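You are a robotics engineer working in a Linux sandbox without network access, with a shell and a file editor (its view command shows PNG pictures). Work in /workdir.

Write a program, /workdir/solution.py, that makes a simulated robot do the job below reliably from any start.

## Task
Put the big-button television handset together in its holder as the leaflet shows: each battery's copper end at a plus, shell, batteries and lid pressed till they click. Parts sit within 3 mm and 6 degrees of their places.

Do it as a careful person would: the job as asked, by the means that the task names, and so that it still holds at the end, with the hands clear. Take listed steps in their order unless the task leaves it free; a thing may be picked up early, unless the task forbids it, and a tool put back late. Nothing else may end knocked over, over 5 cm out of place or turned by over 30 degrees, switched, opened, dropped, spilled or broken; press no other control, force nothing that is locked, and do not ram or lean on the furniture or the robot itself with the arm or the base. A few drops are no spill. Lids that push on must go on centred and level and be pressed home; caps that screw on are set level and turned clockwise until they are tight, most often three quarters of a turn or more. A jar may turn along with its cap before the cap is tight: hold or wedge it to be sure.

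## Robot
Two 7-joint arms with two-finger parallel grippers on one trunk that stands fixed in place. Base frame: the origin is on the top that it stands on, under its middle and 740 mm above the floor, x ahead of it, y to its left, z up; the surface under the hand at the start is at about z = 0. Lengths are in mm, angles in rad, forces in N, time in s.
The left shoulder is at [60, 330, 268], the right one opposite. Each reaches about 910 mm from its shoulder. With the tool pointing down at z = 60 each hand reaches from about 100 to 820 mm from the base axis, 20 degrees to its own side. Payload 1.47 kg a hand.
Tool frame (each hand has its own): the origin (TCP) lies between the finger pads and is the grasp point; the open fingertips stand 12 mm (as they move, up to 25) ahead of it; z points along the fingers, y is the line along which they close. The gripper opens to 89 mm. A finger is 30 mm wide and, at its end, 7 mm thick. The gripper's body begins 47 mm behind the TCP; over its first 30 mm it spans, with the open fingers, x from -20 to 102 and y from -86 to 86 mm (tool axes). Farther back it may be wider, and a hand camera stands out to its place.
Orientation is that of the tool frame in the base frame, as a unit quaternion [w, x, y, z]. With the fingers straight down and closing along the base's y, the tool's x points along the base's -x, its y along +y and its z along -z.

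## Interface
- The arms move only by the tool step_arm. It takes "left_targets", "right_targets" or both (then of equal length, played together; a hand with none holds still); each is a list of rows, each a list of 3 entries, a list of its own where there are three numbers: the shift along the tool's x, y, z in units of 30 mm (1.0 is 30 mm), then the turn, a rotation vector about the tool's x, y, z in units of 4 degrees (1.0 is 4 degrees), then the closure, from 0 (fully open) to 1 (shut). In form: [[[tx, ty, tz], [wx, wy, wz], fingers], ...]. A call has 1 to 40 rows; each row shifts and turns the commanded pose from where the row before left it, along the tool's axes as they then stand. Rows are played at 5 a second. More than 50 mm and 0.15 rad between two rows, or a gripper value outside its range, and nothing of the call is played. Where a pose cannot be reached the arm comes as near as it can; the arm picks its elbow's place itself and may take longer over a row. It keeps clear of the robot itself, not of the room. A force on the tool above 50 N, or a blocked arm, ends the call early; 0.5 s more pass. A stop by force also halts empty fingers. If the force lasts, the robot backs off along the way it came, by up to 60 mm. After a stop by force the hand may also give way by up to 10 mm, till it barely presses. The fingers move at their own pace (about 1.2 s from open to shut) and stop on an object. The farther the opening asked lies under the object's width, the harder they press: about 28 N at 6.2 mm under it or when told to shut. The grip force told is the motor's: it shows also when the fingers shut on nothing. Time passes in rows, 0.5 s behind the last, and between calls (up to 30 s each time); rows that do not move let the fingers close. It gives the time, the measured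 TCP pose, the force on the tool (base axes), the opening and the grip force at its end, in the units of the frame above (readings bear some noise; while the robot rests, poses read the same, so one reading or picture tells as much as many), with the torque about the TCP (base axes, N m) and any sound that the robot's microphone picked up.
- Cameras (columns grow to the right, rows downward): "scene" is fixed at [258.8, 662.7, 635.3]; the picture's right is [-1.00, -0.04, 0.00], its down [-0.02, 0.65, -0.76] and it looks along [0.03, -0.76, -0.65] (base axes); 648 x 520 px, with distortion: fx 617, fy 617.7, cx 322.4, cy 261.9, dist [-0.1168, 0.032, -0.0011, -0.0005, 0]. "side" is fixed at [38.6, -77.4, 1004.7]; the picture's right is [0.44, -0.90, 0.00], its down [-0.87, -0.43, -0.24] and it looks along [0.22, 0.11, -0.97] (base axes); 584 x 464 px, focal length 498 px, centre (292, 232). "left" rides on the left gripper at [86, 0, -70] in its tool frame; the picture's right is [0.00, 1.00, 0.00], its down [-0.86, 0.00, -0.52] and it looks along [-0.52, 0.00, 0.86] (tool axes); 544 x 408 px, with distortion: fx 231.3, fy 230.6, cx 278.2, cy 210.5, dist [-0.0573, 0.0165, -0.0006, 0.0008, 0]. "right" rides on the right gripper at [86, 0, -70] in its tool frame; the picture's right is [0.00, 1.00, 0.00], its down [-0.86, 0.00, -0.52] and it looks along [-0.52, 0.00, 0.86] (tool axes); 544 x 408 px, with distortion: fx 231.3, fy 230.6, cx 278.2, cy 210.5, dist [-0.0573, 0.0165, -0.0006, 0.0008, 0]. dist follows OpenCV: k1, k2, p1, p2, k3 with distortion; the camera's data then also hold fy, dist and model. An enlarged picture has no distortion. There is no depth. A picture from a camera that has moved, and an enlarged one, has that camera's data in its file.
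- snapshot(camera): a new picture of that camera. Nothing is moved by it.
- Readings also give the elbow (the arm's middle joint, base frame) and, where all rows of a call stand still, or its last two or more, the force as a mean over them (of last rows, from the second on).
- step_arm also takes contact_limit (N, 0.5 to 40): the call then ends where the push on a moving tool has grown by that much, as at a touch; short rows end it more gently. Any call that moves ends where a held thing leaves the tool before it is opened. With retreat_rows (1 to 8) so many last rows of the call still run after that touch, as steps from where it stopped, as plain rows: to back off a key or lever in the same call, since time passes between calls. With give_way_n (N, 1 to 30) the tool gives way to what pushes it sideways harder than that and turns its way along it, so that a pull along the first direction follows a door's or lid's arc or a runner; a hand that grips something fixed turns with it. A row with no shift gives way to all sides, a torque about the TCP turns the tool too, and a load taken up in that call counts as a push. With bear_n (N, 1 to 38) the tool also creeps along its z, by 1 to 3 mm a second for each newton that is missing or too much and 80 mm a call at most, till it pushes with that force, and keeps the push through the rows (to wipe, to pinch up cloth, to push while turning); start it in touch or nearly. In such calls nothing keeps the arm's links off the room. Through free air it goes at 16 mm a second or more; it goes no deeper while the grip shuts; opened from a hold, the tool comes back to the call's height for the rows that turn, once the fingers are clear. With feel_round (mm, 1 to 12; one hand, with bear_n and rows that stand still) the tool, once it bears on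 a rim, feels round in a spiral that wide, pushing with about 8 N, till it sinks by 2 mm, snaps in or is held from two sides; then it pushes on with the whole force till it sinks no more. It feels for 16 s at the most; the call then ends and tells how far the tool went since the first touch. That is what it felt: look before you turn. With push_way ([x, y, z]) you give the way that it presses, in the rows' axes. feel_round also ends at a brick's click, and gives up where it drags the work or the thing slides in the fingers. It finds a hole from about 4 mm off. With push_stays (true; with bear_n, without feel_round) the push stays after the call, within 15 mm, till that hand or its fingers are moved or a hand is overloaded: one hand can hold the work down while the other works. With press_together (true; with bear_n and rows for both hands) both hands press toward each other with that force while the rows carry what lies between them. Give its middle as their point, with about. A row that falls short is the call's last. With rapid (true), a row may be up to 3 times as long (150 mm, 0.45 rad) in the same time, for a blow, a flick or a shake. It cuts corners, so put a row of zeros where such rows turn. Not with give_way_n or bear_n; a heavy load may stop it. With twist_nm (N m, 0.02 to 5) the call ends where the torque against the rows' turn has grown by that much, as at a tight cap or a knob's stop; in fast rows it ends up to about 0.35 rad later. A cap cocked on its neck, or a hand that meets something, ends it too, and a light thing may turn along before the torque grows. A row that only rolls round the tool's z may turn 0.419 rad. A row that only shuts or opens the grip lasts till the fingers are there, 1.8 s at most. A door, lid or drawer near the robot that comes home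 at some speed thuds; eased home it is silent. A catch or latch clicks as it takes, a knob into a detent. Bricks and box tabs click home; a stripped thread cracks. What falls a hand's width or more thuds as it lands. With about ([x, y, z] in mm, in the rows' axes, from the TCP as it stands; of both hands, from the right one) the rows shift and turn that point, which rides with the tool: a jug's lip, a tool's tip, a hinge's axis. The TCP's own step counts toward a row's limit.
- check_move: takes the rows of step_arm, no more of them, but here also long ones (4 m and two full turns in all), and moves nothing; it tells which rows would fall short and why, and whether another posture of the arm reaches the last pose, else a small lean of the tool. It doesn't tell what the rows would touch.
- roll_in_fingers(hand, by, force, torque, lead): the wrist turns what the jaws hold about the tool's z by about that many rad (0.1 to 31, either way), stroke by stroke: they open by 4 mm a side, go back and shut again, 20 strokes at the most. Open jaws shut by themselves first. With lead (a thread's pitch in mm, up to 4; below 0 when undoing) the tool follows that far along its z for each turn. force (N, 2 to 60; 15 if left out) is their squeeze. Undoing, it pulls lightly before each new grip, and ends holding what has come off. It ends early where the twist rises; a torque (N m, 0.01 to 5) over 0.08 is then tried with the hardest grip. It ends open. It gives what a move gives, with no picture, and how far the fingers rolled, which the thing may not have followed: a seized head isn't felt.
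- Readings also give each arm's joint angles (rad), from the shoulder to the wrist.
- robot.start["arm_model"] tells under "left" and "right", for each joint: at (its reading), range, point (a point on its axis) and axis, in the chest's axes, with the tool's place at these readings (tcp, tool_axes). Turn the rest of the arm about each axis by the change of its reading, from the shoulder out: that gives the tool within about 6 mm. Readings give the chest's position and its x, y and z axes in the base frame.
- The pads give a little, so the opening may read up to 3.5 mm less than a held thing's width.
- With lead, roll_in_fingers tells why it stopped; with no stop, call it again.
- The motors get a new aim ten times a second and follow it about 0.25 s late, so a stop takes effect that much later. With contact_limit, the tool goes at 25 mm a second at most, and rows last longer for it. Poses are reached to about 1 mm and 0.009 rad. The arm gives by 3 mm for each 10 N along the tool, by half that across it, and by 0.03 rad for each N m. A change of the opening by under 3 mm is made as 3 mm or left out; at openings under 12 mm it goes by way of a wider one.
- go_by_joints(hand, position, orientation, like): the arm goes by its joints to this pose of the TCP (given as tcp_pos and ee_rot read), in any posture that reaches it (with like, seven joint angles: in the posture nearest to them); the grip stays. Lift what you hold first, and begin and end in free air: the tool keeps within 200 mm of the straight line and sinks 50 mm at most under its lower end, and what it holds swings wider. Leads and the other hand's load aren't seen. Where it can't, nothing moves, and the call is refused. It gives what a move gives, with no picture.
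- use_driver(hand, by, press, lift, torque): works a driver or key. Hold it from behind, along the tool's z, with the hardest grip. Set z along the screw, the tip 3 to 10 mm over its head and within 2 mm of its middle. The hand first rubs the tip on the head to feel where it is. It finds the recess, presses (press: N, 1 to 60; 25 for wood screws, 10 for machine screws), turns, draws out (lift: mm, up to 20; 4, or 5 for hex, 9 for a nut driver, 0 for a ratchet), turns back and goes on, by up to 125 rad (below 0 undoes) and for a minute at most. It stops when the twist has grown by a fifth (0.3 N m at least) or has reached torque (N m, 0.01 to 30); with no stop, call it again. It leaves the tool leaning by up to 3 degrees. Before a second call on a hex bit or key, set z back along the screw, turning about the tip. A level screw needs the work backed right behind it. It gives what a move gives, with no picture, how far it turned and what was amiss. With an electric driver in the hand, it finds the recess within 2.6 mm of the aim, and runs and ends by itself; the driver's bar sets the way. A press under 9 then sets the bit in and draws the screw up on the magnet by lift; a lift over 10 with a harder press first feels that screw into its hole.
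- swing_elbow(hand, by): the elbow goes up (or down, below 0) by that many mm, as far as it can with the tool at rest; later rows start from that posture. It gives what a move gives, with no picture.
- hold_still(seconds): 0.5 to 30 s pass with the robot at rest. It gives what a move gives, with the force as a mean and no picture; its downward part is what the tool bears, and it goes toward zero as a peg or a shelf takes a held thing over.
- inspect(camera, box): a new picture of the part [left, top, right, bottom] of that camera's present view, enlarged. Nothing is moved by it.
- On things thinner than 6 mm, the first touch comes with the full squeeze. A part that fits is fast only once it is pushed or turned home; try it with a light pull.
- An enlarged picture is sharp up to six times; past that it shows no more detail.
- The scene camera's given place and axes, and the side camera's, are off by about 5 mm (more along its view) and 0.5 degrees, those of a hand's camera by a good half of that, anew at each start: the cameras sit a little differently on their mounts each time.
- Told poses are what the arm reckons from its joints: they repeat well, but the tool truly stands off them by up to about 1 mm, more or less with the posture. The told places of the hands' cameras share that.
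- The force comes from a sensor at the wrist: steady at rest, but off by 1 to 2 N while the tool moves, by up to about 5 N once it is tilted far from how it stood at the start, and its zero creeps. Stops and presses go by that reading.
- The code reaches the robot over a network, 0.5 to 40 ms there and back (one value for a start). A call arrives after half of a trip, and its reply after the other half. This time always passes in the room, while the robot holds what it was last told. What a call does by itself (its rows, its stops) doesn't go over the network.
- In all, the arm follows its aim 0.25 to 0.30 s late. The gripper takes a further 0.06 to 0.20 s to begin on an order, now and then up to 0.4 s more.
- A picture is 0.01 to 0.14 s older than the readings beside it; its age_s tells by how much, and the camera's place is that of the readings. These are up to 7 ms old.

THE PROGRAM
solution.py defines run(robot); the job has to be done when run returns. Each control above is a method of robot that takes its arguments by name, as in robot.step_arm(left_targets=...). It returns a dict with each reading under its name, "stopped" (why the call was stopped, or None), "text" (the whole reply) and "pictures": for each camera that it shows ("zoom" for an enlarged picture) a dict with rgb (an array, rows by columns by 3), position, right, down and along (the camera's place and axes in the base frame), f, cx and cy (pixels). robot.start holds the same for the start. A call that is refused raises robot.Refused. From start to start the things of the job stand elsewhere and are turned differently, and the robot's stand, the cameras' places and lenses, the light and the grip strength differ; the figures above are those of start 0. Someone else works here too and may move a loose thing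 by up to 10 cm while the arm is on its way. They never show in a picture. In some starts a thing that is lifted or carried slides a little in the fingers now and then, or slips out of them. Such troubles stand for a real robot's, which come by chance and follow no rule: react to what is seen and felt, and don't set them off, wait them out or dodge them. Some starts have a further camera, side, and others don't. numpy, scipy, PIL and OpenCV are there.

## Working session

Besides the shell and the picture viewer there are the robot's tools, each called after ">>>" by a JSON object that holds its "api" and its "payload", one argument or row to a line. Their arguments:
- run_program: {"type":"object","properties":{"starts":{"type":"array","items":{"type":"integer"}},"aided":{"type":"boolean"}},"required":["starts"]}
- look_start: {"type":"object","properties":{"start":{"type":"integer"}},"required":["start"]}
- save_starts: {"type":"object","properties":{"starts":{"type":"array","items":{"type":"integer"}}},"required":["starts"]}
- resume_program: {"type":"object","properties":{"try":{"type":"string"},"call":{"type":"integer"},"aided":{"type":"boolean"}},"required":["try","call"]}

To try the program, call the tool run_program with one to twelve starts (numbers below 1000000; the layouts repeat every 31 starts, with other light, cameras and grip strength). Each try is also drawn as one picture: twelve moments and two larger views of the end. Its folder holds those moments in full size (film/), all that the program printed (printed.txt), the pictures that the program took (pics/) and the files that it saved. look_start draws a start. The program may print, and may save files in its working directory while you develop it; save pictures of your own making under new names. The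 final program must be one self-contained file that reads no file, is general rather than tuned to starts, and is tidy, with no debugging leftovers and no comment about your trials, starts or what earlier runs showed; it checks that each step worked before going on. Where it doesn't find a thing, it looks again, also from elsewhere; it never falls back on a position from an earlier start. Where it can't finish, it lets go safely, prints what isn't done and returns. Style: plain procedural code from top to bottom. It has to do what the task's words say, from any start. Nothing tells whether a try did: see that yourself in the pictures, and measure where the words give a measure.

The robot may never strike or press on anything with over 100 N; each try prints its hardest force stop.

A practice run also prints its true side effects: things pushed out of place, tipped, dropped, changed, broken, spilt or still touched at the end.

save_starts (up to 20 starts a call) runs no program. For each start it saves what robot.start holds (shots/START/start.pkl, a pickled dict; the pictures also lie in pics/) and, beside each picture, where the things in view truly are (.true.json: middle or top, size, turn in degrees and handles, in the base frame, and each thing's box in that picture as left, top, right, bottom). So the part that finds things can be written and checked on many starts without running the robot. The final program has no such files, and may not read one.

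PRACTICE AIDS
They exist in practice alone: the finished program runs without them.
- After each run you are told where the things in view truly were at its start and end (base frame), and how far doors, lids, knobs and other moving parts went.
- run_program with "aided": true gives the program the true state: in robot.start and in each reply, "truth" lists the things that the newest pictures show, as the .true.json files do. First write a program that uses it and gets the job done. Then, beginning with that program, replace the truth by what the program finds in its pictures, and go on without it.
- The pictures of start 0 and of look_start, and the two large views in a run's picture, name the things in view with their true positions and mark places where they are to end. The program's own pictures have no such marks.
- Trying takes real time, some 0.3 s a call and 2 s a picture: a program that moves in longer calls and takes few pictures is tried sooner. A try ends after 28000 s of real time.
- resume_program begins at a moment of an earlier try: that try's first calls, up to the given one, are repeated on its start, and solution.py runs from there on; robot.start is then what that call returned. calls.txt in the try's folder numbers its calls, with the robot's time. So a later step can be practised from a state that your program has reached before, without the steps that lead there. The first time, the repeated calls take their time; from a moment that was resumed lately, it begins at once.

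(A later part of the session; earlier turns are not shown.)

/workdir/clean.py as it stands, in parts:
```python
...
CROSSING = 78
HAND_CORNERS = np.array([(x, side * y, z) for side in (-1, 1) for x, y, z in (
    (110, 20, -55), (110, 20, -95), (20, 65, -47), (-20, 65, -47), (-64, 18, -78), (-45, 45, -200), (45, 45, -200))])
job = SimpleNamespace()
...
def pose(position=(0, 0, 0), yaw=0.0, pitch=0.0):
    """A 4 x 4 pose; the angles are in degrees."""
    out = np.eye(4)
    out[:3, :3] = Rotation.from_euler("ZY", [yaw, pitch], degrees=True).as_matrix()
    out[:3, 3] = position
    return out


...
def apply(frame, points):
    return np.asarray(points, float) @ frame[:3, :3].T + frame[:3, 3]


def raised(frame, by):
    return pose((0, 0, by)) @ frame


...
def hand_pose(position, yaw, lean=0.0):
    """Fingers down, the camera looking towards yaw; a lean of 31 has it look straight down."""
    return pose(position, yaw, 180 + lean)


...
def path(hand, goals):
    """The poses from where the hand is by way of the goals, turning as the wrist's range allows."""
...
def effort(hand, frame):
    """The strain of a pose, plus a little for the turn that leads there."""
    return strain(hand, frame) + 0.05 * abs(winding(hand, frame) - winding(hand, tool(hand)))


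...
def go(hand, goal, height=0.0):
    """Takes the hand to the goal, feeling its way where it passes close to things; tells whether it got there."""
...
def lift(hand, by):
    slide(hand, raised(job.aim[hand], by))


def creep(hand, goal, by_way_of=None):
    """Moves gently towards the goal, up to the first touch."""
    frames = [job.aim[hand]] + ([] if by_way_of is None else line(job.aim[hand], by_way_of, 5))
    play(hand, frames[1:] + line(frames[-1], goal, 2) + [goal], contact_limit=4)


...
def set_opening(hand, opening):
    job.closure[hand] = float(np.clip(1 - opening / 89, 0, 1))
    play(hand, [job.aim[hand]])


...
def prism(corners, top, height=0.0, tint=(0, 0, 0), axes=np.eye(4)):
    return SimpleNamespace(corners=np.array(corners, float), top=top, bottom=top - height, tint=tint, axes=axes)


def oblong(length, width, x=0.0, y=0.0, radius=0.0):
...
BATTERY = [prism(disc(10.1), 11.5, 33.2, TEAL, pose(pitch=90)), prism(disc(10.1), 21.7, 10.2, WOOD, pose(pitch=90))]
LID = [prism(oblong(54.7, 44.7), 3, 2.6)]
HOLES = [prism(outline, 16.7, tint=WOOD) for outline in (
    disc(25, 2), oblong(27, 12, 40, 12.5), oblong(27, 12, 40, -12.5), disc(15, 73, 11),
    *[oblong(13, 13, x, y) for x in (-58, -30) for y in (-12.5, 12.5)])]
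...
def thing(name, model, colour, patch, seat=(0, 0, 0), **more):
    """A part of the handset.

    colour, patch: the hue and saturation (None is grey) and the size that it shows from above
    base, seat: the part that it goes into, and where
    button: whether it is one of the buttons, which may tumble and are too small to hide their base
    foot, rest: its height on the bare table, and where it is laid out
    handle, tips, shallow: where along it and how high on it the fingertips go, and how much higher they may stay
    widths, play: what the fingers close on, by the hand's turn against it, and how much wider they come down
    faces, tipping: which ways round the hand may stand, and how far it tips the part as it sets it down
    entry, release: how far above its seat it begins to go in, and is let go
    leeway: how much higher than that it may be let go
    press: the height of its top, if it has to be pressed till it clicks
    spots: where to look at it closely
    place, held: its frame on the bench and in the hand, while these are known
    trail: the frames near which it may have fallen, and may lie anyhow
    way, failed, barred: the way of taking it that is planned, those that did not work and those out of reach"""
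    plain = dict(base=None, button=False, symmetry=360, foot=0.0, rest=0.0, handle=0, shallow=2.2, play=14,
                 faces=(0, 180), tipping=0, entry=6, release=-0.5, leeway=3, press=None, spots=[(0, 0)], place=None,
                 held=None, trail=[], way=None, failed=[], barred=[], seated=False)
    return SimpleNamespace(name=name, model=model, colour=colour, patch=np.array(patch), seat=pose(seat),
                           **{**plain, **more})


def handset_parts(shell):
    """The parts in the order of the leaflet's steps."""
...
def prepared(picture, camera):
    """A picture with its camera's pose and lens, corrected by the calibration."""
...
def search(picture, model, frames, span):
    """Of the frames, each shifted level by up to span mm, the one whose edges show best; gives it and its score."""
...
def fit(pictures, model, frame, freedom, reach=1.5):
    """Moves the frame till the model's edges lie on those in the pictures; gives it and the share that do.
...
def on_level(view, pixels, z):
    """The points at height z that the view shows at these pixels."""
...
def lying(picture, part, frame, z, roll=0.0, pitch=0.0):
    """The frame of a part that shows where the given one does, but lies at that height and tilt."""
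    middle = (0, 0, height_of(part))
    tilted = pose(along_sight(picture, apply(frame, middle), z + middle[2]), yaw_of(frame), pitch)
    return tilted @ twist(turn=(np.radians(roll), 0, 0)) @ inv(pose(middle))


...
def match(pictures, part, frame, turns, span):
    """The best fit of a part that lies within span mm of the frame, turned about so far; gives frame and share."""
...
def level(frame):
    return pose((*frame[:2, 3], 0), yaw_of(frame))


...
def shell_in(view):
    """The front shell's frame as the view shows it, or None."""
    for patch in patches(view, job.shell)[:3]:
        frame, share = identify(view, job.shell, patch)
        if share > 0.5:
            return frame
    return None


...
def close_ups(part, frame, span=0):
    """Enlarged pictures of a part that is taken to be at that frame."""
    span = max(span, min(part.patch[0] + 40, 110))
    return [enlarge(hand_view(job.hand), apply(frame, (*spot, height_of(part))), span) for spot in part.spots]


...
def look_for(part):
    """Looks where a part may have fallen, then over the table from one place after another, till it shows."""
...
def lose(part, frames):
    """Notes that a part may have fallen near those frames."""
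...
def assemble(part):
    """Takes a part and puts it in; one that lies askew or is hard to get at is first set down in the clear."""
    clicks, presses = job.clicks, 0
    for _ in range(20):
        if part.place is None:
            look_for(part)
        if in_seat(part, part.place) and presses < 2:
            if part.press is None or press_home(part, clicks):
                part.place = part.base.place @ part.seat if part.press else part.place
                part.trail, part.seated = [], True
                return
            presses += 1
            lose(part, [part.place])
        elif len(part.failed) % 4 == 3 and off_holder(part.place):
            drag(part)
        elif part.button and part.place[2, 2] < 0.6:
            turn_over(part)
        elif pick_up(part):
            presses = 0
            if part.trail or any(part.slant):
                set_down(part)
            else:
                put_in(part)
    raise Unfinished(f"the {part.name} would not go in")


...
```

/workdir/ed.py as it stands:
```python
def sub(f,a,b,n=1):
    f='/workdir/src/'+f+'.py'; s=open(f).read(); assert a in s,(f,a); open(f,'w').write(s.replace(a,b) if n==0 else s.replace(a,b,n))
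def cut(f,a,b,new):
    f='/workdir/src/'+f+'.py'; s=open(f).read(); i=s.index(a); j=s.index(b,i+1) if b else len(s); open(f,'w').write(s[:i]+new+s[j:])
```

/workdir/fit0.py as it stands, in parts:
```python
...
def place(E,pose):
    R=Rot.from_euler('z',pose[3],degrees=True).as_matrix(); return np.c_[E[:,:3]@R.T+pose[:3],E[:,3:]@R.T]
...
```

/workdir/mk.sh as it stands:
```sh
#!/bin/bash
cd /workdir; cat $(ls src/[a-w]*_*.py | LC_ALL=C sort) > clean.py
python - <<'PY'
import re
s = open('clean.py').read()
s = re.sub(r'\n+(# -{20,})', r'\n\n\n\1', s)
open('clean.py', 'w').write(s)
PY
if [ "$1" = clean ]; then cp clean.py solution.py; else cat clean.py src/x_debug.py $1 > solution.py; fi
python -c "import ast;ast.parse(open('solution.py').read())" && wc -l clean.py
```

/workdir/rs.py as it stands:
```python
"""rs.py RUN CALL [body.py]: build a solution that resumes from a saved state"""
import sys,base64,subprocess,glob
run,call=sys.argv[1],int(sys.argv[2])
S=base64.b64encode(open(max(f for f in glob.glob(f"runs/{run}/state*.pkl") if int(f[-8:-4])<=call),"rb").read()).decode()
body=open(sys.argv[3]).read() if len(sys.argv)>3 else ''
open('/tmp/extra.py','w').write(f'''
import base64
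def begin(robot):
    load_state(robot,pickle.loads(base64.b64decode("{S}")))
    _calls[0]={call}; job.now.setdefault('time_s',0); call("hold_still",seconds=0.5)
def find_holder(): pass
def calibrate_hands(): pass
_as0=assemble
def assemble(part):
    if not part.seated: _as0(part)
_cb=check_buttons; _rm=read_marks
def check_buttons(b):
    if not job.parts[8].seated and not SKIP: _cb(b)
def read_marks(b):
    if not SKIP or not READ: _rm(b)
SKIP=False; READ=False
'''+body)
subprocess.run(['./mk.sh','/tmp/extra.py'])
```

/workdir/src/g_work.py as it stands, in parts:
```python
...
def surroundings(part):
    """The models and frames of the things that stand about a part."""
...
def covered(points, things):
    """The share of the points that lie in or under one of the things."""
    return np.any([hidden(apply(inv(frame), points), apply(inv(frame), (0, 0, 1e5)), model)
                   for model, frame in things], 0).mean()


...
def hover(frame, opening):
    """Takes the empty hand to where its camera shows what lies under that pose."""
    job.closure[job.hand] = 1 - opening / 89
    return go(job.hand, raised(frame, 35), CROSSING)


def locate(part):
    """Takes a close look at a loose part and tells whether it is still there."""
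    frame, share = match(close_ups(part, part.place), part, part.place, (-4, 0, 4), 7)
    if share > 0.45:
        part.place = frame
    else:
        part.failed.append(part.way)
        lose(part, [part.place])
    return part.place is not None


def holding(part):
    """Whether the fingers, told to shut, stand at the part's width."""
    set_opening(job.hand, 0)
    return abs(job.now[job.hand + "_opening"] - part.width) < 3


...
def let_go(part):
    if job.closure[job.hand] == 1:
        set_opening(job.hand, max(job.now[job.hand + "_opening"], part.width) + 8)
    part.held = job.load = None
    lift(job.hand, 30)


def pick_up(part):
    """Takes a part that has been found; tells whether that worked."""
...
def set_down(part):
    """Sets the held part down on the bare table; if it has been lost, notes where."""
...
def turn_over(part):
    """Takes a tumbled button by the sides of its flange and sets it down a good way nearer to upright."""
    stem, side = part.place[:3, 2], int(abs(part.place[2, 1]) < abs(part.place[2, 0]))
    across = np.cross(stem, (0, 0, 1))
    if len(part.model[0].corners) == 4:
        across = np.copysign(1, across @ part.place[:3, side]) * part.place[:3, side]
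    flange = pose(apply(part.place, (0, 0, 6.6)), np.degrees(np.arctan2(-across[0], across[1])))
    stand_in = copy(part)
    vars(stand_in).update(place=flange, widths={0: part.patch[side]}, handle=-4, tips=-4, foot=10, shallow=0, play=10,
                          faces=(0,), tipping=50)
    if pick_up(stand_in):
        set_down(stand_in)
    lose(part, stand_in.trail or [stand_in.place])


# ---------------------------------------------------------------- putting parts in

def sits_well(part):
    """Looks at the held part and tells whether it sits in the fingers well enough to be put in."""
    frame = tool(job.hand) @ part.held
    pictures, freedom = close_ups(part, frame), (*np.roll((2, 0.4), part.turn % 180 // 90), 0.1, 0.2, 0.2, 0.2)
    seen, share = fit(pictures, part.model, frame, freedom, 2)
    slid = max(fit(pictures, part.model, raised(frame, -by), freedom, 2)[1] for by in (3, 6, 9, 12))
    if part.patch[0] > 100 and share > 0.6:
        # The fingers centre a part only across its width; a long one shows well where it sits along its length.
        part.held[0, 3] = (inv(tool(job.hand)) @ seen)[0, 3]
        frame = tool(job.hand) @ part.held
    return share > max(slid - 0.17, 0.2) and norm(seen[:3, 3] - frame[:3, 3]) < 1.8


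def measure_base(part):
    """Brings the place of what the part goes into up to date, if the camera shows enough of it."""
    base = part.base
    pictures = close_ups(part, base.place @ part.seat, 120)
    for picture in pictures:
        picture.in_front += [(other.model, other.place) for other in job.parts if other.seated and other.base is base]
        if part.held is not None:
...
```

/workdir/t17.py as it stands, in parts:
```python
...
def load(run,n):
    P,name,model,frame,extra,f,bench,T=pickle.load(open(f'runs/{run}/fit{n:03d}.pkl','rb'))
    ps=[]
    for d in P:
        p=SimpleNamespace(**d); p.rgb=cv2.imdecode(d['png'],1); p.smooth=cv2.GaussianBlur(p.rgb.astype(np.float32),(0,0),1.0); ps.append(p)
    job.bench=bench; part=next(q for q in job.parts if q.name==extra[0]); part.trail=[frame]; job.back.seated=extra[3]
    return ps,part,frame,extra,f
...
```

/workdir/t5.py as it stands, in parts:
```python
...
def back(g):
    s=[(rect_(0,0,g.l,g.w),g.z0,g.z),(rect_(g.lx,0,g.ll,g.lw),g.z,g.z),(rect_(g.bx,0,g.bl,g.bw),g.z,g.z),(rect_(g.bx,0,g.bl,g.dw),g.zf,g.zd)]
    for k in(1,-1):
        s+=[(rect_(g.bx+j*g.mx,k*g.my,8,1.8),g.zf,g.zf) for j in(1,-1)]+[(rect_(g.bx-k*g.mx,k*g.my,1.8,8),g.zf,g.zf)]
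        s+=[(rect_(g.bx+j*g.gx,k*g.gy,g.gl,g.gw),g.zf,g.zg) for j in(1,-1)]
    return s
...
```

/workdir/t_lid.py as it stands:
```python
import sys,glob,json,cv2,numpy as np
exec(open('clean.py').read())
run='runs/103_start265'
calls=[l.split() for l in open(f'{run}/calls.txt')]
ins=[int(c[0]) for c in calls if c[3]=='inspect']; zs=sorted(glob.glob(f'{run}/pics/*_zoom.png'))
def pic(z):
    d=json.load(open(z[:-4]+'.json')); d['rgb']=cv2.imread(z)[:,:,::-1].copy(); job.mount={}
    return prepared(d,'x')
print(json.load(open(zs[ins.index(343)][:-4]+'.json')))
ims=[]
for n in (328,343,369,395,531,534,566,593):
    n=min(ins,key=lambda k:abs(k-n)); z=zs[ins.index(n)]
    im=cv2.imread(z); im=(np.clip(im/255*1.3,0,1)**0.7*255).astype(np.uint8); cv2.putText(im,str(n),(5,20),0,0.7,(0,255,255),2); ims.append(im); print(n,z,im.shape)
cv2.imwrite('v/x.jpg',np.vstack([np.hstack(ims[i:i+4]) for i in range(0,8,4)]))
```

View /workdir/v/x.jpg

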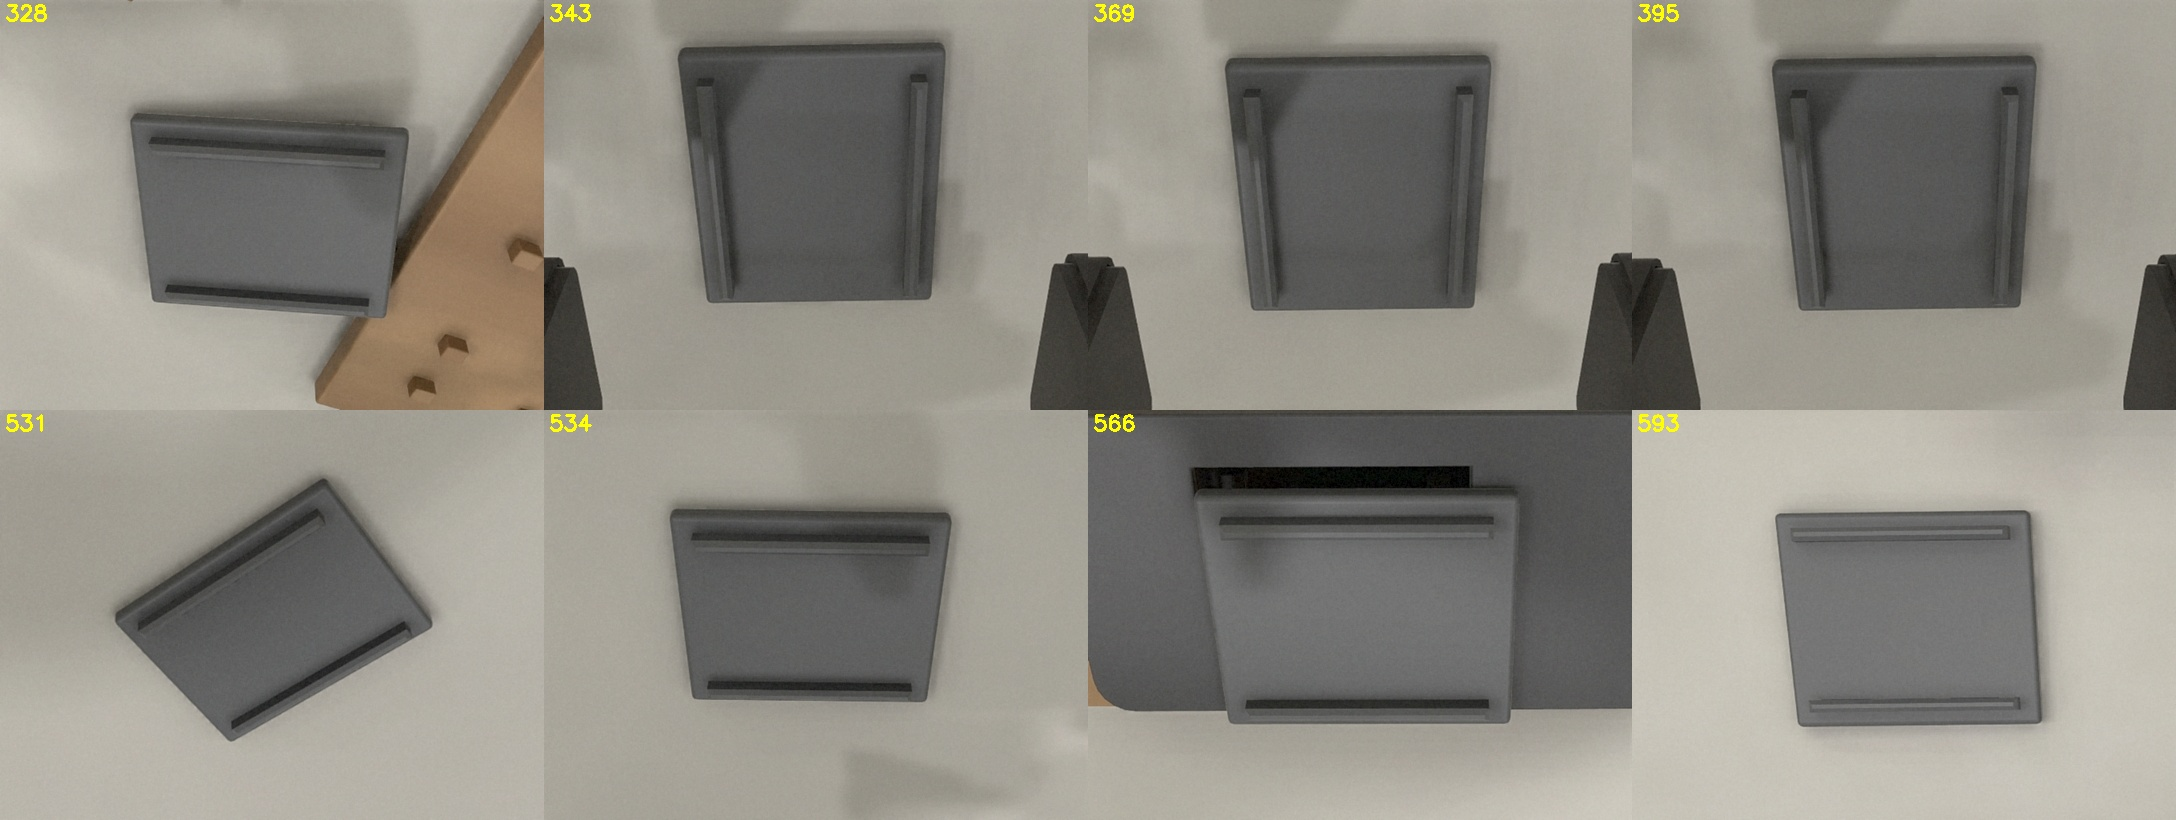

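```bash
cd /workdir; cat > t_lid2.py <<'EOF'
exec(open('t_lid.py').read().split("print(json")[0])
job.shell=thing("front shell", HOLES, None, (196, 56)); job.parts=handset_parts(job.shell); job.back=job.parts[9]; job.back.seated=True
lid=job.parts[-1]
def centre(p):
    g=p.smooth.mean(2); m=(g<0.6*np.median(g[:30])).astype(np.uint8); m=cv2.morphologyEx(m,cv2.MORPH_OPEN,np.ones((7,7)))
    n,lab,st,c=cv2.connectedComponentsWithStats(m); k=1+st[1:,4].argmax(); return c[k]
ims=[]
for n in (343,369,531,534,593):
    n=min(ins,key=lambda k:abs(k-n)); p=pic(zs[ins.index(n)])
    c=on_level(p,[centre(p)],3)[0]
    f,_=search(p,LID,[pose((*c[:2],0),y) for y in range(0,180,3)],5)
    for _ in range(2): f,sh=fit([p],LID,f,(5,5,3,0.1,0.1,5),2.2)
    print(n,np.round(f[:3,3],1),round(sh,2))
    res=[]
    for L,w,y,h in product((45,46,47),(2,2.5,3),(17.5,18,18.5),(1.5,2,2.5,3,3.7)):
        R=[prism(oblong(L,w,0,s*y),3+h,h) for s in(-1,1)]
        g,s=fit([p],R,f,(0.1,0.1,0.1,0.05,0.05,0.1),0.6); res.append((round(s,2),L,w,y,h))
    print(sorted(res)[::-1][:6])
EOF
python t_lid2.py
```

```text
343 [ 497.3 -462.5   -1.6] 0.85
[(np.float64(0.82), 45, 2.5, 18, 2.5), (np.float64(0.77), 45, 2.5, 18, 3), (np.float64(0.76), 46, 2.5, 18, 2.5), (np.float64(0.74), 45, 2.5, 18, 2), (np.float64(0.73), 45, 3, 18, 2.5), (np.float64(0.71), 46, 2.5, 18, 3)]
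369 [ 495.2 -461.7   -1.7] 0.82
[(np.float64(0.87), 45, 2.5, 18, 2.5), (np.float64(0.79), 45, 2.5, 18, 3), (np.float64(0.77), 45, 2.5, 18, 2), (np.float64(0.75), 46, 2.5, 18, 2.5), (np.float64(0.73), 47, 2.5, 18, 2.5), (np.float64(0.73), 46, 2.5, 18, 3)]
531 [ 496.3 -464.7   -2. ] 0.63
[(np.float64(0.81), 47, 2, 18, 2.5), (np.float64(0.79), 46, 2, 18, 2.5), (np.float64(0.72), 46, 3, 18.5, 2.5), (np.float64(0.72), 46, 2, 18, 3), (np.float64(0.7), 46, 3, 18.5, 3), (np.float64(0.7), 45, 2, 18, 2.5)]
534 [ 496.4 -466.4   -1.3] 0.79
[(np.float64(0.81), 46, 2.5, 18, 3.7), (np.float64(0.79), 46, 2, 18, 3), (np.float64(0.78), 46, 3, 18.5, 3), (np.float64(0.7), 47, 3, 18.5, 3), (np.float64(0.7), 46, 2.5, 18, 3), (np.float64(0.7), 46, 2.5, 17.5, 3)]
593 [ 400.9 -315.9    0.7] 0.82
[(np.float64(0.89), 46, 2, 17.5, 1.5), (np.float64(0.87), 45, 2, 17.5, 1.5), (np.float64(0.86), 46, 2.5, 17.5, 3.7), (np.float64(0.82), 47, 2.5, 17.5, 3.7), (np.float64(0.82), 45, 2.5, 17.5, 3.7), (np.float64(0.81), 47, 2, 17.5, 1.5)]
```

```bash
cd /workdir; cat > t_lid3.py <<'EOF'
import sys,glob,json,cv2,numpy as np,re,os
exec(open('clean.py').read())
job.mount={}
job.shell=thing("front shell", HOLES, None, (196, 56)); job.parts=handset_parts(job.shell); job.back=job.parts[9]; job.back.seated=True
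lid=job.parts[-1]
RIBS=[prism(oblong(46,2.5,0,y),5.7,2.7) for y in (-18,18)]
def pic(z):
    d=json.load(open(z[:-4]+'.json')); d['rgb']=cv2.imread(z)[:,:,::-1].copy()
    return prepared(d,'x')
def test(run,n,z0):
    calls=[l.split() for l in open(f'{run}/calls.txt')]
    ins=[int(c[0]) for c in calls if c[3]=='inspect']; zs=sorted(glob.glob(f'{run}/pics/*_zoom.png'))
    if len(ins)!=len(zs): return
    n=min(ins,key=lambda k:abs(k-n)); p=pic(zs[ins.index(n)])
    c=on_level(p,[(272,205)],z0+5)[0]
    f,_=search(p,LID,[pose((*c[:2],z0),y) for y in range(0,180,3)],10)
    f,sh=match([p],lid,f,(-4,0,4),7)
    g,s=fit([p],RIBS,lying(p,lid,f,0),(1.5,1.5,1,0.1,0.1,1),2.2)
    print(run,n,'z%.1f'%f[2,3],'%.2f'%sh,'ribs %.2f'%s,np.round((inv(f)@g)[:3,3],1))
for n in (343,369,395,421,444,467,490,513,531,534,549,593,611): test('runs/103_start265',n,3.7)
test('runs/103_start265',259,17.8)
k=0
for lg in sorted(glob.glob('runs/*/log.txt'))[::-1]:
    for m in re.finditer(r'\[(\d+) \d+s\] fit#\d+ locate LID [\d.]+ \([-\d.]+,[-\d.]+,([-\d.]+)',open(lg).read()):
        run=os.path.dirname(lg)
        if os.path.exists(run+'/pics') and (float(m[2])<10 or k<25): test(run,int(m[1]),float(m[2])); k+=1
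    if k>60: break
EOF
python t_lid3.py
```

```text
runs/103_start265 343 z3.7 0.48 ribs 0.63 [ 2.5 -0.5 -2.5]
runs/103_start265 369 z3.6 0.65 ribs 0.54 [ 2.   0.4 -2.6]
runs/103_start265 395 z3.7 0.52 ribs 0.76 [ 3.7 -0.2 -4.5]
runs/103_start265 421 z3.7 0.64 ribs 0.57 [ 2.3 -0.3 -2.8]
runs/103_start265 444 z17.8 0.48 ribs 0.21 [ 12.5   1.2 -17.6]
runs/103_start265 467 z3.7 0.67 ribs 0.53 [ 2.4  0.4 -2.6]
runs/103_start265 490 z3.7 0.54 ribs 0.55 [ 2.5  0.2 -3.2]
runs/103_start265 513 z3.7 0.50 ribs 0.51 [ 2.2  0.  -3. ]
runs/103_start265 531 z3.7 0.72 ribs 0.58 [ 1.3  2.9 -3.4]
runs/103_start265 534 z3.7 0.68 ribs 0.71 [ 0.8  3.2 -3.5]
runs/103_start265 549 z3.7 0.64 ribs 0.43 [ 2.9 -0.2 -3.4]
runs/103_start265 593 z3.7 0.49 ribs 0.63 [ 1.1 -0.8 -3.6]
runs/103_start265 611 z3.7 0.67 ribs 0.47 [ 2.7  0.1 -3.9]
runs/103_start265 259 z17.8 0.51 ribs 0.00 [ 12.3  -0.2 -17.8]
runs/101_start235 291 z17.7 0.81 ribs 0.00 [-12.6   0.2 -17.7]
runs/101_start235 314 z3.6 0.74 ribs 0.00 [-2.6  0.1 -3.6]
runs/101_start233 299 z17.8 0.55 ribs 0.00 [ 12.8   0.6 -17.8]
runs/101_start227 310 z17.8 0.85 ribs 0.00 [ 12.5   0.4 -17.8]
runs/101_start226 443 z3.7 0.42 ribs 0.00 [-2.6  0.1 -3.7]
runs/101_start216 291 z17.8 0.59 ribs 0.00 [-12.8  -0.3 -17.8]
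runs/101_start181 357 z17.8 0.00 ribs 0.00 [ 11.2  -0.7 -17.8]
runs/101_start181 393 z17.8 0.53 ribs 0.00 [ -0.3 -12.5 -17.8]
runs/101_start179 315 z17.8 0.72 ribs 0.00 [-12.5   0.  -17.8]
runs/101_start171 311 z17.9 0.62 ribs 0.00 [ 12.8  -0.2 -17.9]
runs/100_start240 258 z3.7 0.51 ribs 0.00 [-2.6  0.  -3.7]
runs/100_start235 364 z17.7 0.75 ribs 0.00 [-12.7   0.3 -17.7]
runs/100_start234 286 z17.7 0.55 ribs 0.00 [-12.6   0.1 -17.7]
runs/100_start233 329 z17.8 0.57 ribs 0.00 [ 12.7   0.6 -17.8]
runs/099_start242 367 z17.8 0.58 ribs 0.00 [-12.6  -0.5 -17.8]
runs/099_start240 285 z3.7 0.42 ribs 0.00 [-2.6 -0.  -3.7]
runs/096_start227 390 z17.8 0.81 ribs 0.00 [ 12.6   0.2 -17.8]
runs/096_start226 538 z3.7 0.44 ribs 0.00 [-2.6  0.  -3.7]
runs/094_start8 417 z17.8 0.81 ribs 0.00 [ 12.8  -0.  -17.8]
runs/094_start8 479 z3.7 0.76 ribs 0.00 [ 2.7 -0.  -3.7]
runs/094_start3 467 z17.8 0.75 ribs 0.00 [-12.2   0.  -17.8]
runs/094_start3 523 z3.7 0.72 ribs 0.00 [-2.7  0.1 -3.7]
runs/094_start27 466 z3.7 0.41 ribs 0.00 [-2.4 -0.  -3.7]
runs/094_start22 530 z17.8 0.55 ribs 0.00 [-12.3  -0.4 -17.8]
runs/079_start181 319 z3.7 0.00 ribs 0.00 [ 2.7 -1.6 -3.7]
runs/079_start181 366 z3.7 0.78 ribs 0.00 [ 2.7 -1.6 -3.6]
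runs/064_start155 329 z17.8 0.52 ribs 0.00 [ 12.6   1.2 -17.7]
runs/063_start145 397 z17.8 0.62 ribs 0.00 [-12.5   0.3 -17.8]
runs/063_start143 323 z3.7 0.56 ribs 0.00 [-2.4  1.8 -3.6]
runs/061_start128 448 z17.8 0.52 ribs 0.18 [-12.8  -0.1 -17.9]
runs/057_start127 324 z17.8 0.48 ribs 0.00 [ -1.3 -12.  -17.8]
runs/057_start119 515 z3.7 0.68 ribs 0.00 [ 2.5  2.2 -3.6]
runs/054_start108 309 z3.7 0.15 ribs 0.00 [ 2.5  0.9 -3.6]
runs/054_start108 353 z3.6 0.80 ribs 0.00 [ 2.6 -0.  -3.6]
runs/045_start123 311 z3.8 0.78 ribs 0.00 [-2.8  0.2 -3.7]
runs/043_start72 631 z3.7 0.58 ribs 0.00 [ 2.6  0.1 -3.7]
runs/043_start65 594 z3.6 0.76 ribs 0.00 [-2.6 -0.1 -3.6]
runs/034_start56 545 z3.7 0.40 ribs 0.29 [-0.9  1.1 -3.4]
runs/034_start34 429 z17.8 0.25 ribs 0.20 [-14.2  -4.1 -17.6]
runs/034_start34 451 z3.8 0.67 ribs 0.00 [-2.5 -0.2 -3.8]
runs/034_start31 599 z3.6 0.81 ribs 0.00 [ 2.7  0.1 -3.6]
runs/034_start31 616 z3.6 0.68 ribs 0.00 [ 2.6  0.  -3.6]
runs/031_start36 472 z17.8 0.52 ribs 0.00 [ 12.7   0.1 -17.8]
runs/031_start32 459 z3.8 0.61 ribs 0.00 [-2.6  0.  -3.8]
runs/031_start32 476 z3.7 0.59 ribs 0.00 [-2.6  0.  -3.7]
runs/031_start32 493 z17.8 0.45 ribs 0.18 [-12.6   0.3 -17.9]
runs/027_start19 306 z3.7 0.69 ribs 0.00 [-2.7  0.  -3.7]
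```

```bash
cd /workdir; python - <<'EOF'
from ed import *
sub('bb_models','''LID = [prism(oblong(54.7, 44.7), 3, 2.6)]
''','''LID = [prism(oblong(54.7, 44.7), 3, 2.6)]
RIBS_UP = [prism(oblong(46, 2.5, 0, y), 5.7, 2.7) for y in (-18, 18)]
''')
sub('g_work','''def locate(part):
    """Takes a close look at a loose part and tells whether it is still there."""
    frame, share = match(close_ups(part, part.place), part, part.place, (-4, 0, 4), 7)
    if share > 0.45:
        part.place = frame
    else:
        part.failed.append(part.way)
        lose(part, [part.place])
    return part.place is not None
''','''def locate(part):
    """Takes a close look at a loose part and tells whether it is still there, and the right way up."""
    pictures = close_ups(part, part.place)
    frame, share = match(pictures, part, part.place, (-4, 0, 4), 7)
    if part.model is LID:
        flat, _ = fit(pictures, LID + RIBS_UP, lying(pictures[0], part, frame, 0), (3, 3, 0.5, 0.1, 0.1, 3), 3)
        if fit(pictures, RIBS_UP, flat, (0.5, 0.5, 0.5, 0.1, 0.1, 0.5))[1] > 0.45:
            part.place, part.overturned = flat, True
            return False
    if share > 0.45:
        part.place = frame
    else:
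        part.failed.append(part.way)
        lose(part, [part.place])
    return part.place is not None
''')
sub('g_work','''    lose(part, stand_in.trail or [stand_in.place])
''','''    lose(part, stand_in.trail or [stand_in.place])


def flip(lid):
    """Takes the overturned lid near one edge, swings it past upright over the table and lets it topple."""
    hand, things = job.hand, surroundings(lid)
    hull = np.vstack([scale * HAND_CORNERS for scale in (0.6, 0.9, 1.2)])

    def cost(frame):
        return effort(hand, frame) + 2000 * covered(apply(raised(frame, -10), hull), things)

    start = min((lid.place @ pose(yaw=turn) @ hand_pose((16, 0, 0), 0, 55) @ pose((15, 0, -23))
                 for turn in range(0, 360, 90)), key=cost)
    if hover(start, 70):
        creep(hand, raised(start, -5))
        lift(hand, 2)
        set_opening(hand, 0)
        end = min((hand_pose(lid.place[:3, 3] + (0, 0, 72), way, -50) for way in range(0, 360, 30)), key=cost)
        if go(hand, raised(end, 25), CROSSING):
            creep(hand, end)
        let_go(lid)
    lid.overturned = False
    lose(lid, [lid.place])
''')
sub('h_main','''        elif part.button and part.place[2, 2] < 0.6:
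''','''        elif part.overturned:
            flip(part)
        elif part.button and part.place[2, 2] < 0.6:
''')
sub('bb_models','''held=None, trail=[], way=None, failed=[], barred=[], seated=False)''','''held=None, trail=[], overturned=False, way=None, failed=[], barred=[], seated=False)''')
sub('bb_models','''    way, failed, barred: the way''','''    overturned: whether it is the lid and has been seen lying with its ribs up
    way, failed, barred: the way''')
EOF
./mk.sh; sed -i 's/^    g,s=fit(\[p\],RIBS.*/    g,_=fit([p],LID+RIBS,lying(p,lid,f,0),(3,3,0.5,0.1,0.1,3),3); g,s=fit([p],RIBS,g,(0.5,0.5,0.5,0.1,0.1,0.5))/' t_lid3.py; python t_lid3.py | awk '$6>0.05' ; ls runs/101_start235/state*; grep -n "plan battery lid" runs/101_start2*/log.txt | head
```

```text
1394 clean.py
runs/103_start265 343 z3.7 0.48 ribs 0.74 [ 3.5 -1.1 -4.5]
runs/103_start265 369 z3.6 0.65 ribs 0.75 [ 4.7  0.8 -4.6]
runs/103_start265 395 z3.7 0.52 ribs 0.77 [ 3.7 -0.2 -4.6]
runs/103_start265 421 z3.7 0.64 ribs 0.66 [ 3.2 -1.1 -4.6]
runs/103_start265 444 z17.8 0.48 ribs 0.20 [ 10.8   1.2 -17.6]
runs/103_start265 467 z3.7 0.67 ribs 0.78 [ 4.7  0.7 -4.5]
runs/103_start265 490 z3.7 0.54 ribs 0.73 [ 4.5 -0.6 -4.7]
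runs/103_start265 513 z3.7 0.50 ribs 0.70 [ 3.3 -0.7 -4.6]
runs/103_start265 531 z3.7 0.72 ribs 0.55 [ 1.1  3.1 -3.6]
runs/103_start265 534 z3.7 0.68 ribs 0.67 [ 0.8  3.5 -4.2]
runs/103_start265 549 z3.7 0.64 ribs 0.83 [ 4.6 -0.5 -4.6]
runs/103_start265 593 z3.7 0.49 ribs 0.59 [ 1.2  0.1 -4. ]
runs/103_start265 611 z3.7 0.67 ribs 0.48 [ 2.6  0.1 -3.5]
runs/034_start56 545 z3.7 0.40 ribs 0.25 [ 0.6  1.1 -3.4]
runs/034_start34 429 z17.8 0.25 ribs 0.21 [-11.3  -3.9 -17.8]
runs/031_start32 493 z17.8 0.45 ribs 0.16 [-10.1   0.2 -17.5]
runs/101_start235/state0050.pkl
runs/101_start235/state0066.pkl
runs/101_start235/state0079.pkl
runs/101_start235/state0105.pkl
runs/101_start235/state0118.pkl
runs/101_start235/state0131.pkl
runs/101_start235/state0147.pkl
runs/101_start235/state0166.pkl
runs/101_start235/state0189.pkl
runs/101_start235/state0207.pkl
runs/101_start235/state0235.pkl
runs/101_start235/state0254.pkl
runs/101_start235/state0267.pkl
runs/101_start235/state0286.pkl
runs/101_start235/state0309.pkl
runs/101_start216/log.txt:304:[287 354s] ==== plan battery lid right 180 (0, 0, 0)  (182.34,97.62,17.70 y-169.18 t0.0,-0.0)
runs/101_start226/log.txt:465:[438 629s] ==== plan battery lid right 180 (0, 0, 0)  (176.18,5.00,17.86 y172.15 t-0.0,0.0)
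runs/101_start227/log.txt:325:[306 387s] ==== plan battery lid left 0 (0, 0, 0)  (208.71,17.21,17.86 y173.76 t-0.0,0.0)
runs/101_start233/log.txt:312:[295 374s] ==== plan battery lid left 0 (0, 0, 0)  (180.50,40.26,17.90 y-177.53 t0.0,0.0)
runs/101_start235/log.txt:306:[287 347s] ==== plan battery lid right 180 (0, 0, 0)  (181.55,-25.39,17.85 y179.45 t-0.0,0.0)
runs/101_start235/log.txt:332:[310 400s] ==== plan battery lid right 180 (0, 0, 0)  (-0.29,-110.35,3.70 y179.74 t0.0,0.0)
```

```bash
cd /workdir; python - <<'EOF'
from ed import *
cut('g_work','def locate(part):','def holding(part):','''def ribs_up(picture, lid, frame):
    """The lid's frame, if the picture shows it near the given one but lying on its face; else None."""
    flat, _ = search(picture, LID + RIBS_UP, [lying(picture, lid, frame, 0)], 5)
    flat, _ = fit([picture], LID + RIBS_UP, flat, (3, 3, 0.5, 0.1, 0.1, 3), 2.2)
    _, share = fit([picture], RIBS_UP, flat, (0.5, 0.5, 0.5, 0.1, 0.1, 0.5))
    return flat @ pose(pitch=180) if share > 0.45 else None


def locate(part):
    """Takes a close look at a loose part and tells whether it is still there, and the right way up."""
    pictures = close_ups(part, part.place)
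    frame, share = match(pictures, part, part.place, (-4, 0, 4), 7)
    overturned = ribs_up(pictures[0], part, frame) if part.model is LID else None
    if overturned is not None:
        part.place = overturned
        return False
    if share > 0.45:
        part.place = frame
    else:
        part.failed.append(part.way)
        lose(part, [part.place])
    return part.place is not None


''')
sub('g_work','''    lid.overturned = False
''','')
sub('g_work','''(lid.place @ pose(yaw=turn) @ hand_pose((16''','''(level(lid.place) @ pose(yaw=turn) @ hand_pose((16''')
sub('h_main','''        elif part.overturned:
''','''        elif part.model is LID and part.place[2, 2] < 0:
''')
sub('bb_models','overturned=False, ','')
sub('bb_models','''    overturned: whether it is the lid and has been seen lying with its ribs up
''','')
EOF
cat > flip_s.py <<'EOF'

SKIP=True; READ=True
_as1=assemble; _fl=flip
def flip(lid):
    n=_calls[0]; _fl(lid); print(f'flip{n}-{_calls[0]}',end=' ')
def assemble(part):
    if part.model is LID:
        for _ in range(5):
            if part.place is None: look_for(part)
            if pick_up(part):
                set_down(part)
                if part.place is not None: break
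        print('FORCED',end=' '); flip(part)
    _as1(part)
EOF
python rs.py 101_start235 286 flip_s.py;  sed -i 's/^    g,_=fit(\[p\],LID+RIBS.*/    g,_=search(p,LID+RIBS,[lying(p,lid,f,0)],5); g,_=fit([p],LID+RIBS,g,(3,3,0.5,0.1,0.1,3),2.2); g,s=fit([p],RIBS,g,(0.5,0.5,0.5,0.1,0.1,0.5))/' t_lid3.py; python t_lid3.py | awk '$6>0.05'
```

```text
1399 clean.py
runs/103_start265 343 z3.7 0.48 ribs 0.75 [ 3.5 -1.1 -4.5]
runs/103_start265 369 z3.6 0.65 ribs 0.72 [ 4.8  0.8 -4.6]
runs/103_start265 395 z3.7 0.52 ribs 0.77 [ 3.6 -0.2 -4.5]
runs/103_start265 421 z3.7 0.64 ribs 0.74 [ 4.5 -1.1 -4.5]
runs/103_start265 444 z17.8 0.48 ribs 0.72 [  9.9  -3.7 -18.4]
runs/103_start265 467 z3.7 0.67 ribs 0.78 [ 4.7  0.7 -4.5]
runs/103_start265 490 z3.7 0.54 ribs 0.72 [ 4.5 -0.6 -4.7]
runs/103_start265 513 z3.7 0.50 ribs 0.75 [ 4.6 -0.7 -4.6]
runs/103_start265 531 z3.7 0.72 ribs 0.66 [ 1.3  3.8 -3.5]
runs/103_start265 534 z3.7 0.68 ribs 0.66 [ 0.8  3.5 -4.2]
runs/103_start265 549 z3.7 0.64 ribs 0.83 [ 4.6 -0.5 -4.6]
runs/103_start265 593 z3.7 0.49 ribs 0.59 [ 1.2  0.1 -4. ]
runs/103_start265 611 z3.7 0.67 ribs 0.48 [ 2.6  0.1 -3.4]
runs/101_start235 291 z17.7 0.81 ribs 0.16 [ -9.2   5.6 -17.7]
runs/101_start227 310 z17.8 0.85 ribs 0.19 [ 16.3   6.2 -17.9]
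runs/100_start240 258 z3.7 0.51 ribs 0.19 [-3.4  5.8 -3.7]
runs/100_start235 364 z17.7 0.75 ribs 0.16 [ -9.    5.6 -17.9]
runs/100_start233 329 z17.8 0.57 ribs 0.22 [ 10.1  -5.5 -17.8]
runs/099_start240 285 z3.7 0.42 ribs 0.20 [-3.4 -6.2 -3.6]
runs/096_start227 390 z17.8 0.81 ribs 0.19 [  8.1  -5.7 -17.9]
runs/096_start226 538 z3.7 0.44 ribs 0.24 [ 2.9 -3.2 -3.5]
runs/094_start8 417 z17.8 0.81 ribs 0.17 [  9.1  -5.  -18. ]
runs/094_start8 479 z3.7 0.76 ribs 0.26 [ 3.5 -6.3 -3.8]
runs/094_start3 523 z3.7 0.72 ribs 0.18 [ 2.8 -4.7 -3.7]
runs/094_start22 530 z17.8 0.55 ribs 0.18 [ -9.6  -6.8 -18.1]
runs/079_start181 319 z3.7 0.00 ribs 0.11 [ 2.2  2.  -3.7]
runs/079_start181 366 z3.7 0.78 ribs 0.22 [ 3.4 -5.5 -3.7]
runs/064_start155 329 z17.8 0.52 ribs 0.19 [ 11.1   4.7 -17.9]
runs/063_start145 397 z17.8 0.62 ribs 0.19 [ -7.5   5.  -17.9]
runs/061_start128 448 z17.8 0.52 ribs 0.21 [-10.4  -2.9 -17.6]
runs/057_start127 324 z17.8 0.48 ribs 0.34 [  3.   -6.6 -17.6]
runs/057_start119 515 z3.7 0.68 ribs 0.30 [ 3.3  4.7 -3.7]
runs/054_start108 309 z3.7 0.15 ribs 0.09 [ 2.8  4.4 -3.8]
runs/045_start123 311 z3.8 0.78 ribs 0.16 [-2.9 -3.3 -3.4]
runs/043_start72 631 z3.7 0.58 ribs 0.18 [ 2.2 -6.2 -3.6]
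runs/034_start56 545 z3.7 0.40 ribs 0.28 [ 4.7  0.1 -3.7]
runs/034_start34 451 z3.8 0.67 ribs 0.26 [ 1.5  6.  -3.9]
runs/031_start36 472 z17.8 0.52 ribs 0.17 [  8.    5.4 -17.8]
runs/031_start32 493 z17.8 0.45 ribs 0.20 [-11.3   3.2 -17.7]
runs/027_start19 306 z3.7 0.69 ribs 0.22 [-3.2 -6.1 -3.5]
```

>>> {"api": "resume_program", "payload": {
  "try": "101_start235",
  "call": 286
}}

```text
start 235: the program ran to its end; ended at 606 s after 138 calls; force stops 1, the hardest at 50 N; side effects: none; picture: runs/104_start235/film.png
truly, at the start (base frame, mm): round button middle [458.0, 24.0, 8.0], turned 145.0 degrees; rocker button middle [290.0, 85.0, 8.0], turned -89.0 degrees; rocker button middle [378.0, 91.0, 8.0], turned -83.0 degrees; big round button middle [287.0, 13.0, 8.0], turned -101.0 degrees; square button middle [435.0, 76.0, 8.0], turned 51.0 degrees; square button middle [155.0, -41.0, 8.0], turned 2.0 degrees; square button middle [324.0, 100.0, 8.0], turned 63.0 degrees; square button middle [391.0, 9.0, 8.0], turned -107.0 degrees; circuit board middle [452.0, -142.0, 17.0], turned -97.0 degrees; handset back shell middle [157.0, -139.0, 10.0], turned 14.0 degrees; copper-ended battery middle [235.0, -300.0, 13.0], turned 103.0 degrees; copper-ended battery middle [273.0, -418.0, 5.0], turned 104.0 degrees; battery lid middle [330.0, -321.0, 18.0], turned -90.0 degrees; handset leaflet middle [625.0, -111.0, 133.0], turned -92.0 degrees; handset front shell middle [355.0, -140.0, 24.0], turned -90.0 degrees; battery rest middle [280.0, -321.0, 9.0], turned -90.0 degrees
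truly, at the end (base frame, mm): round button middle [366.0, -212.0, 19.0], turned 92.0 degrees; rocker button middle [342.0, -179.0, 19.0], turned -90.0 degrees; rocker button middle [367.0, -179.0, 19.0], turned -90.0 degrees; big round button middle [355.0, -141.0, 19.0], turned -90.0 degrees; square button middle [367.0, -109.0, 19.0], turned -1.0 degrees; square button middle [342.0, -109.0, 19.0], turned 0.0 degrees; square button middle [367.0, -81.0, 19.0], turned 0.0 degrees; square button middle [342.0, -81.0, 19.0], turned -90.0 degrees; circuit board middle [355.0, -139.0, 32.0], turned -90.0 degrees; handset back shell middle [355.0, -139.0, 33.0], turned -90.0 degrees; copper-ended battery middle [362.0, -90.0, 37.0], turned 90.0 degrees; copper-ended battery middle [348.0, -90.0, 37.0], turned -90.0 degrees; battery lid middle [355.0, -90.0, 43.0], turned -90.0 degrees; video lead middle [294.0, -505.0, 3.0]; network plug middle [410.0, -623.0, 7.0], turned -90.0 degrees; video plug middle [408.0, -557.0, 6.0], turned -90.0 degrees
300 down battery lid; FORCED flip300-313 351 down battery lid; 356 loca battery lid; flip356-368 385 down battery lid; 402 down battery lid; The handset is put together.
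```

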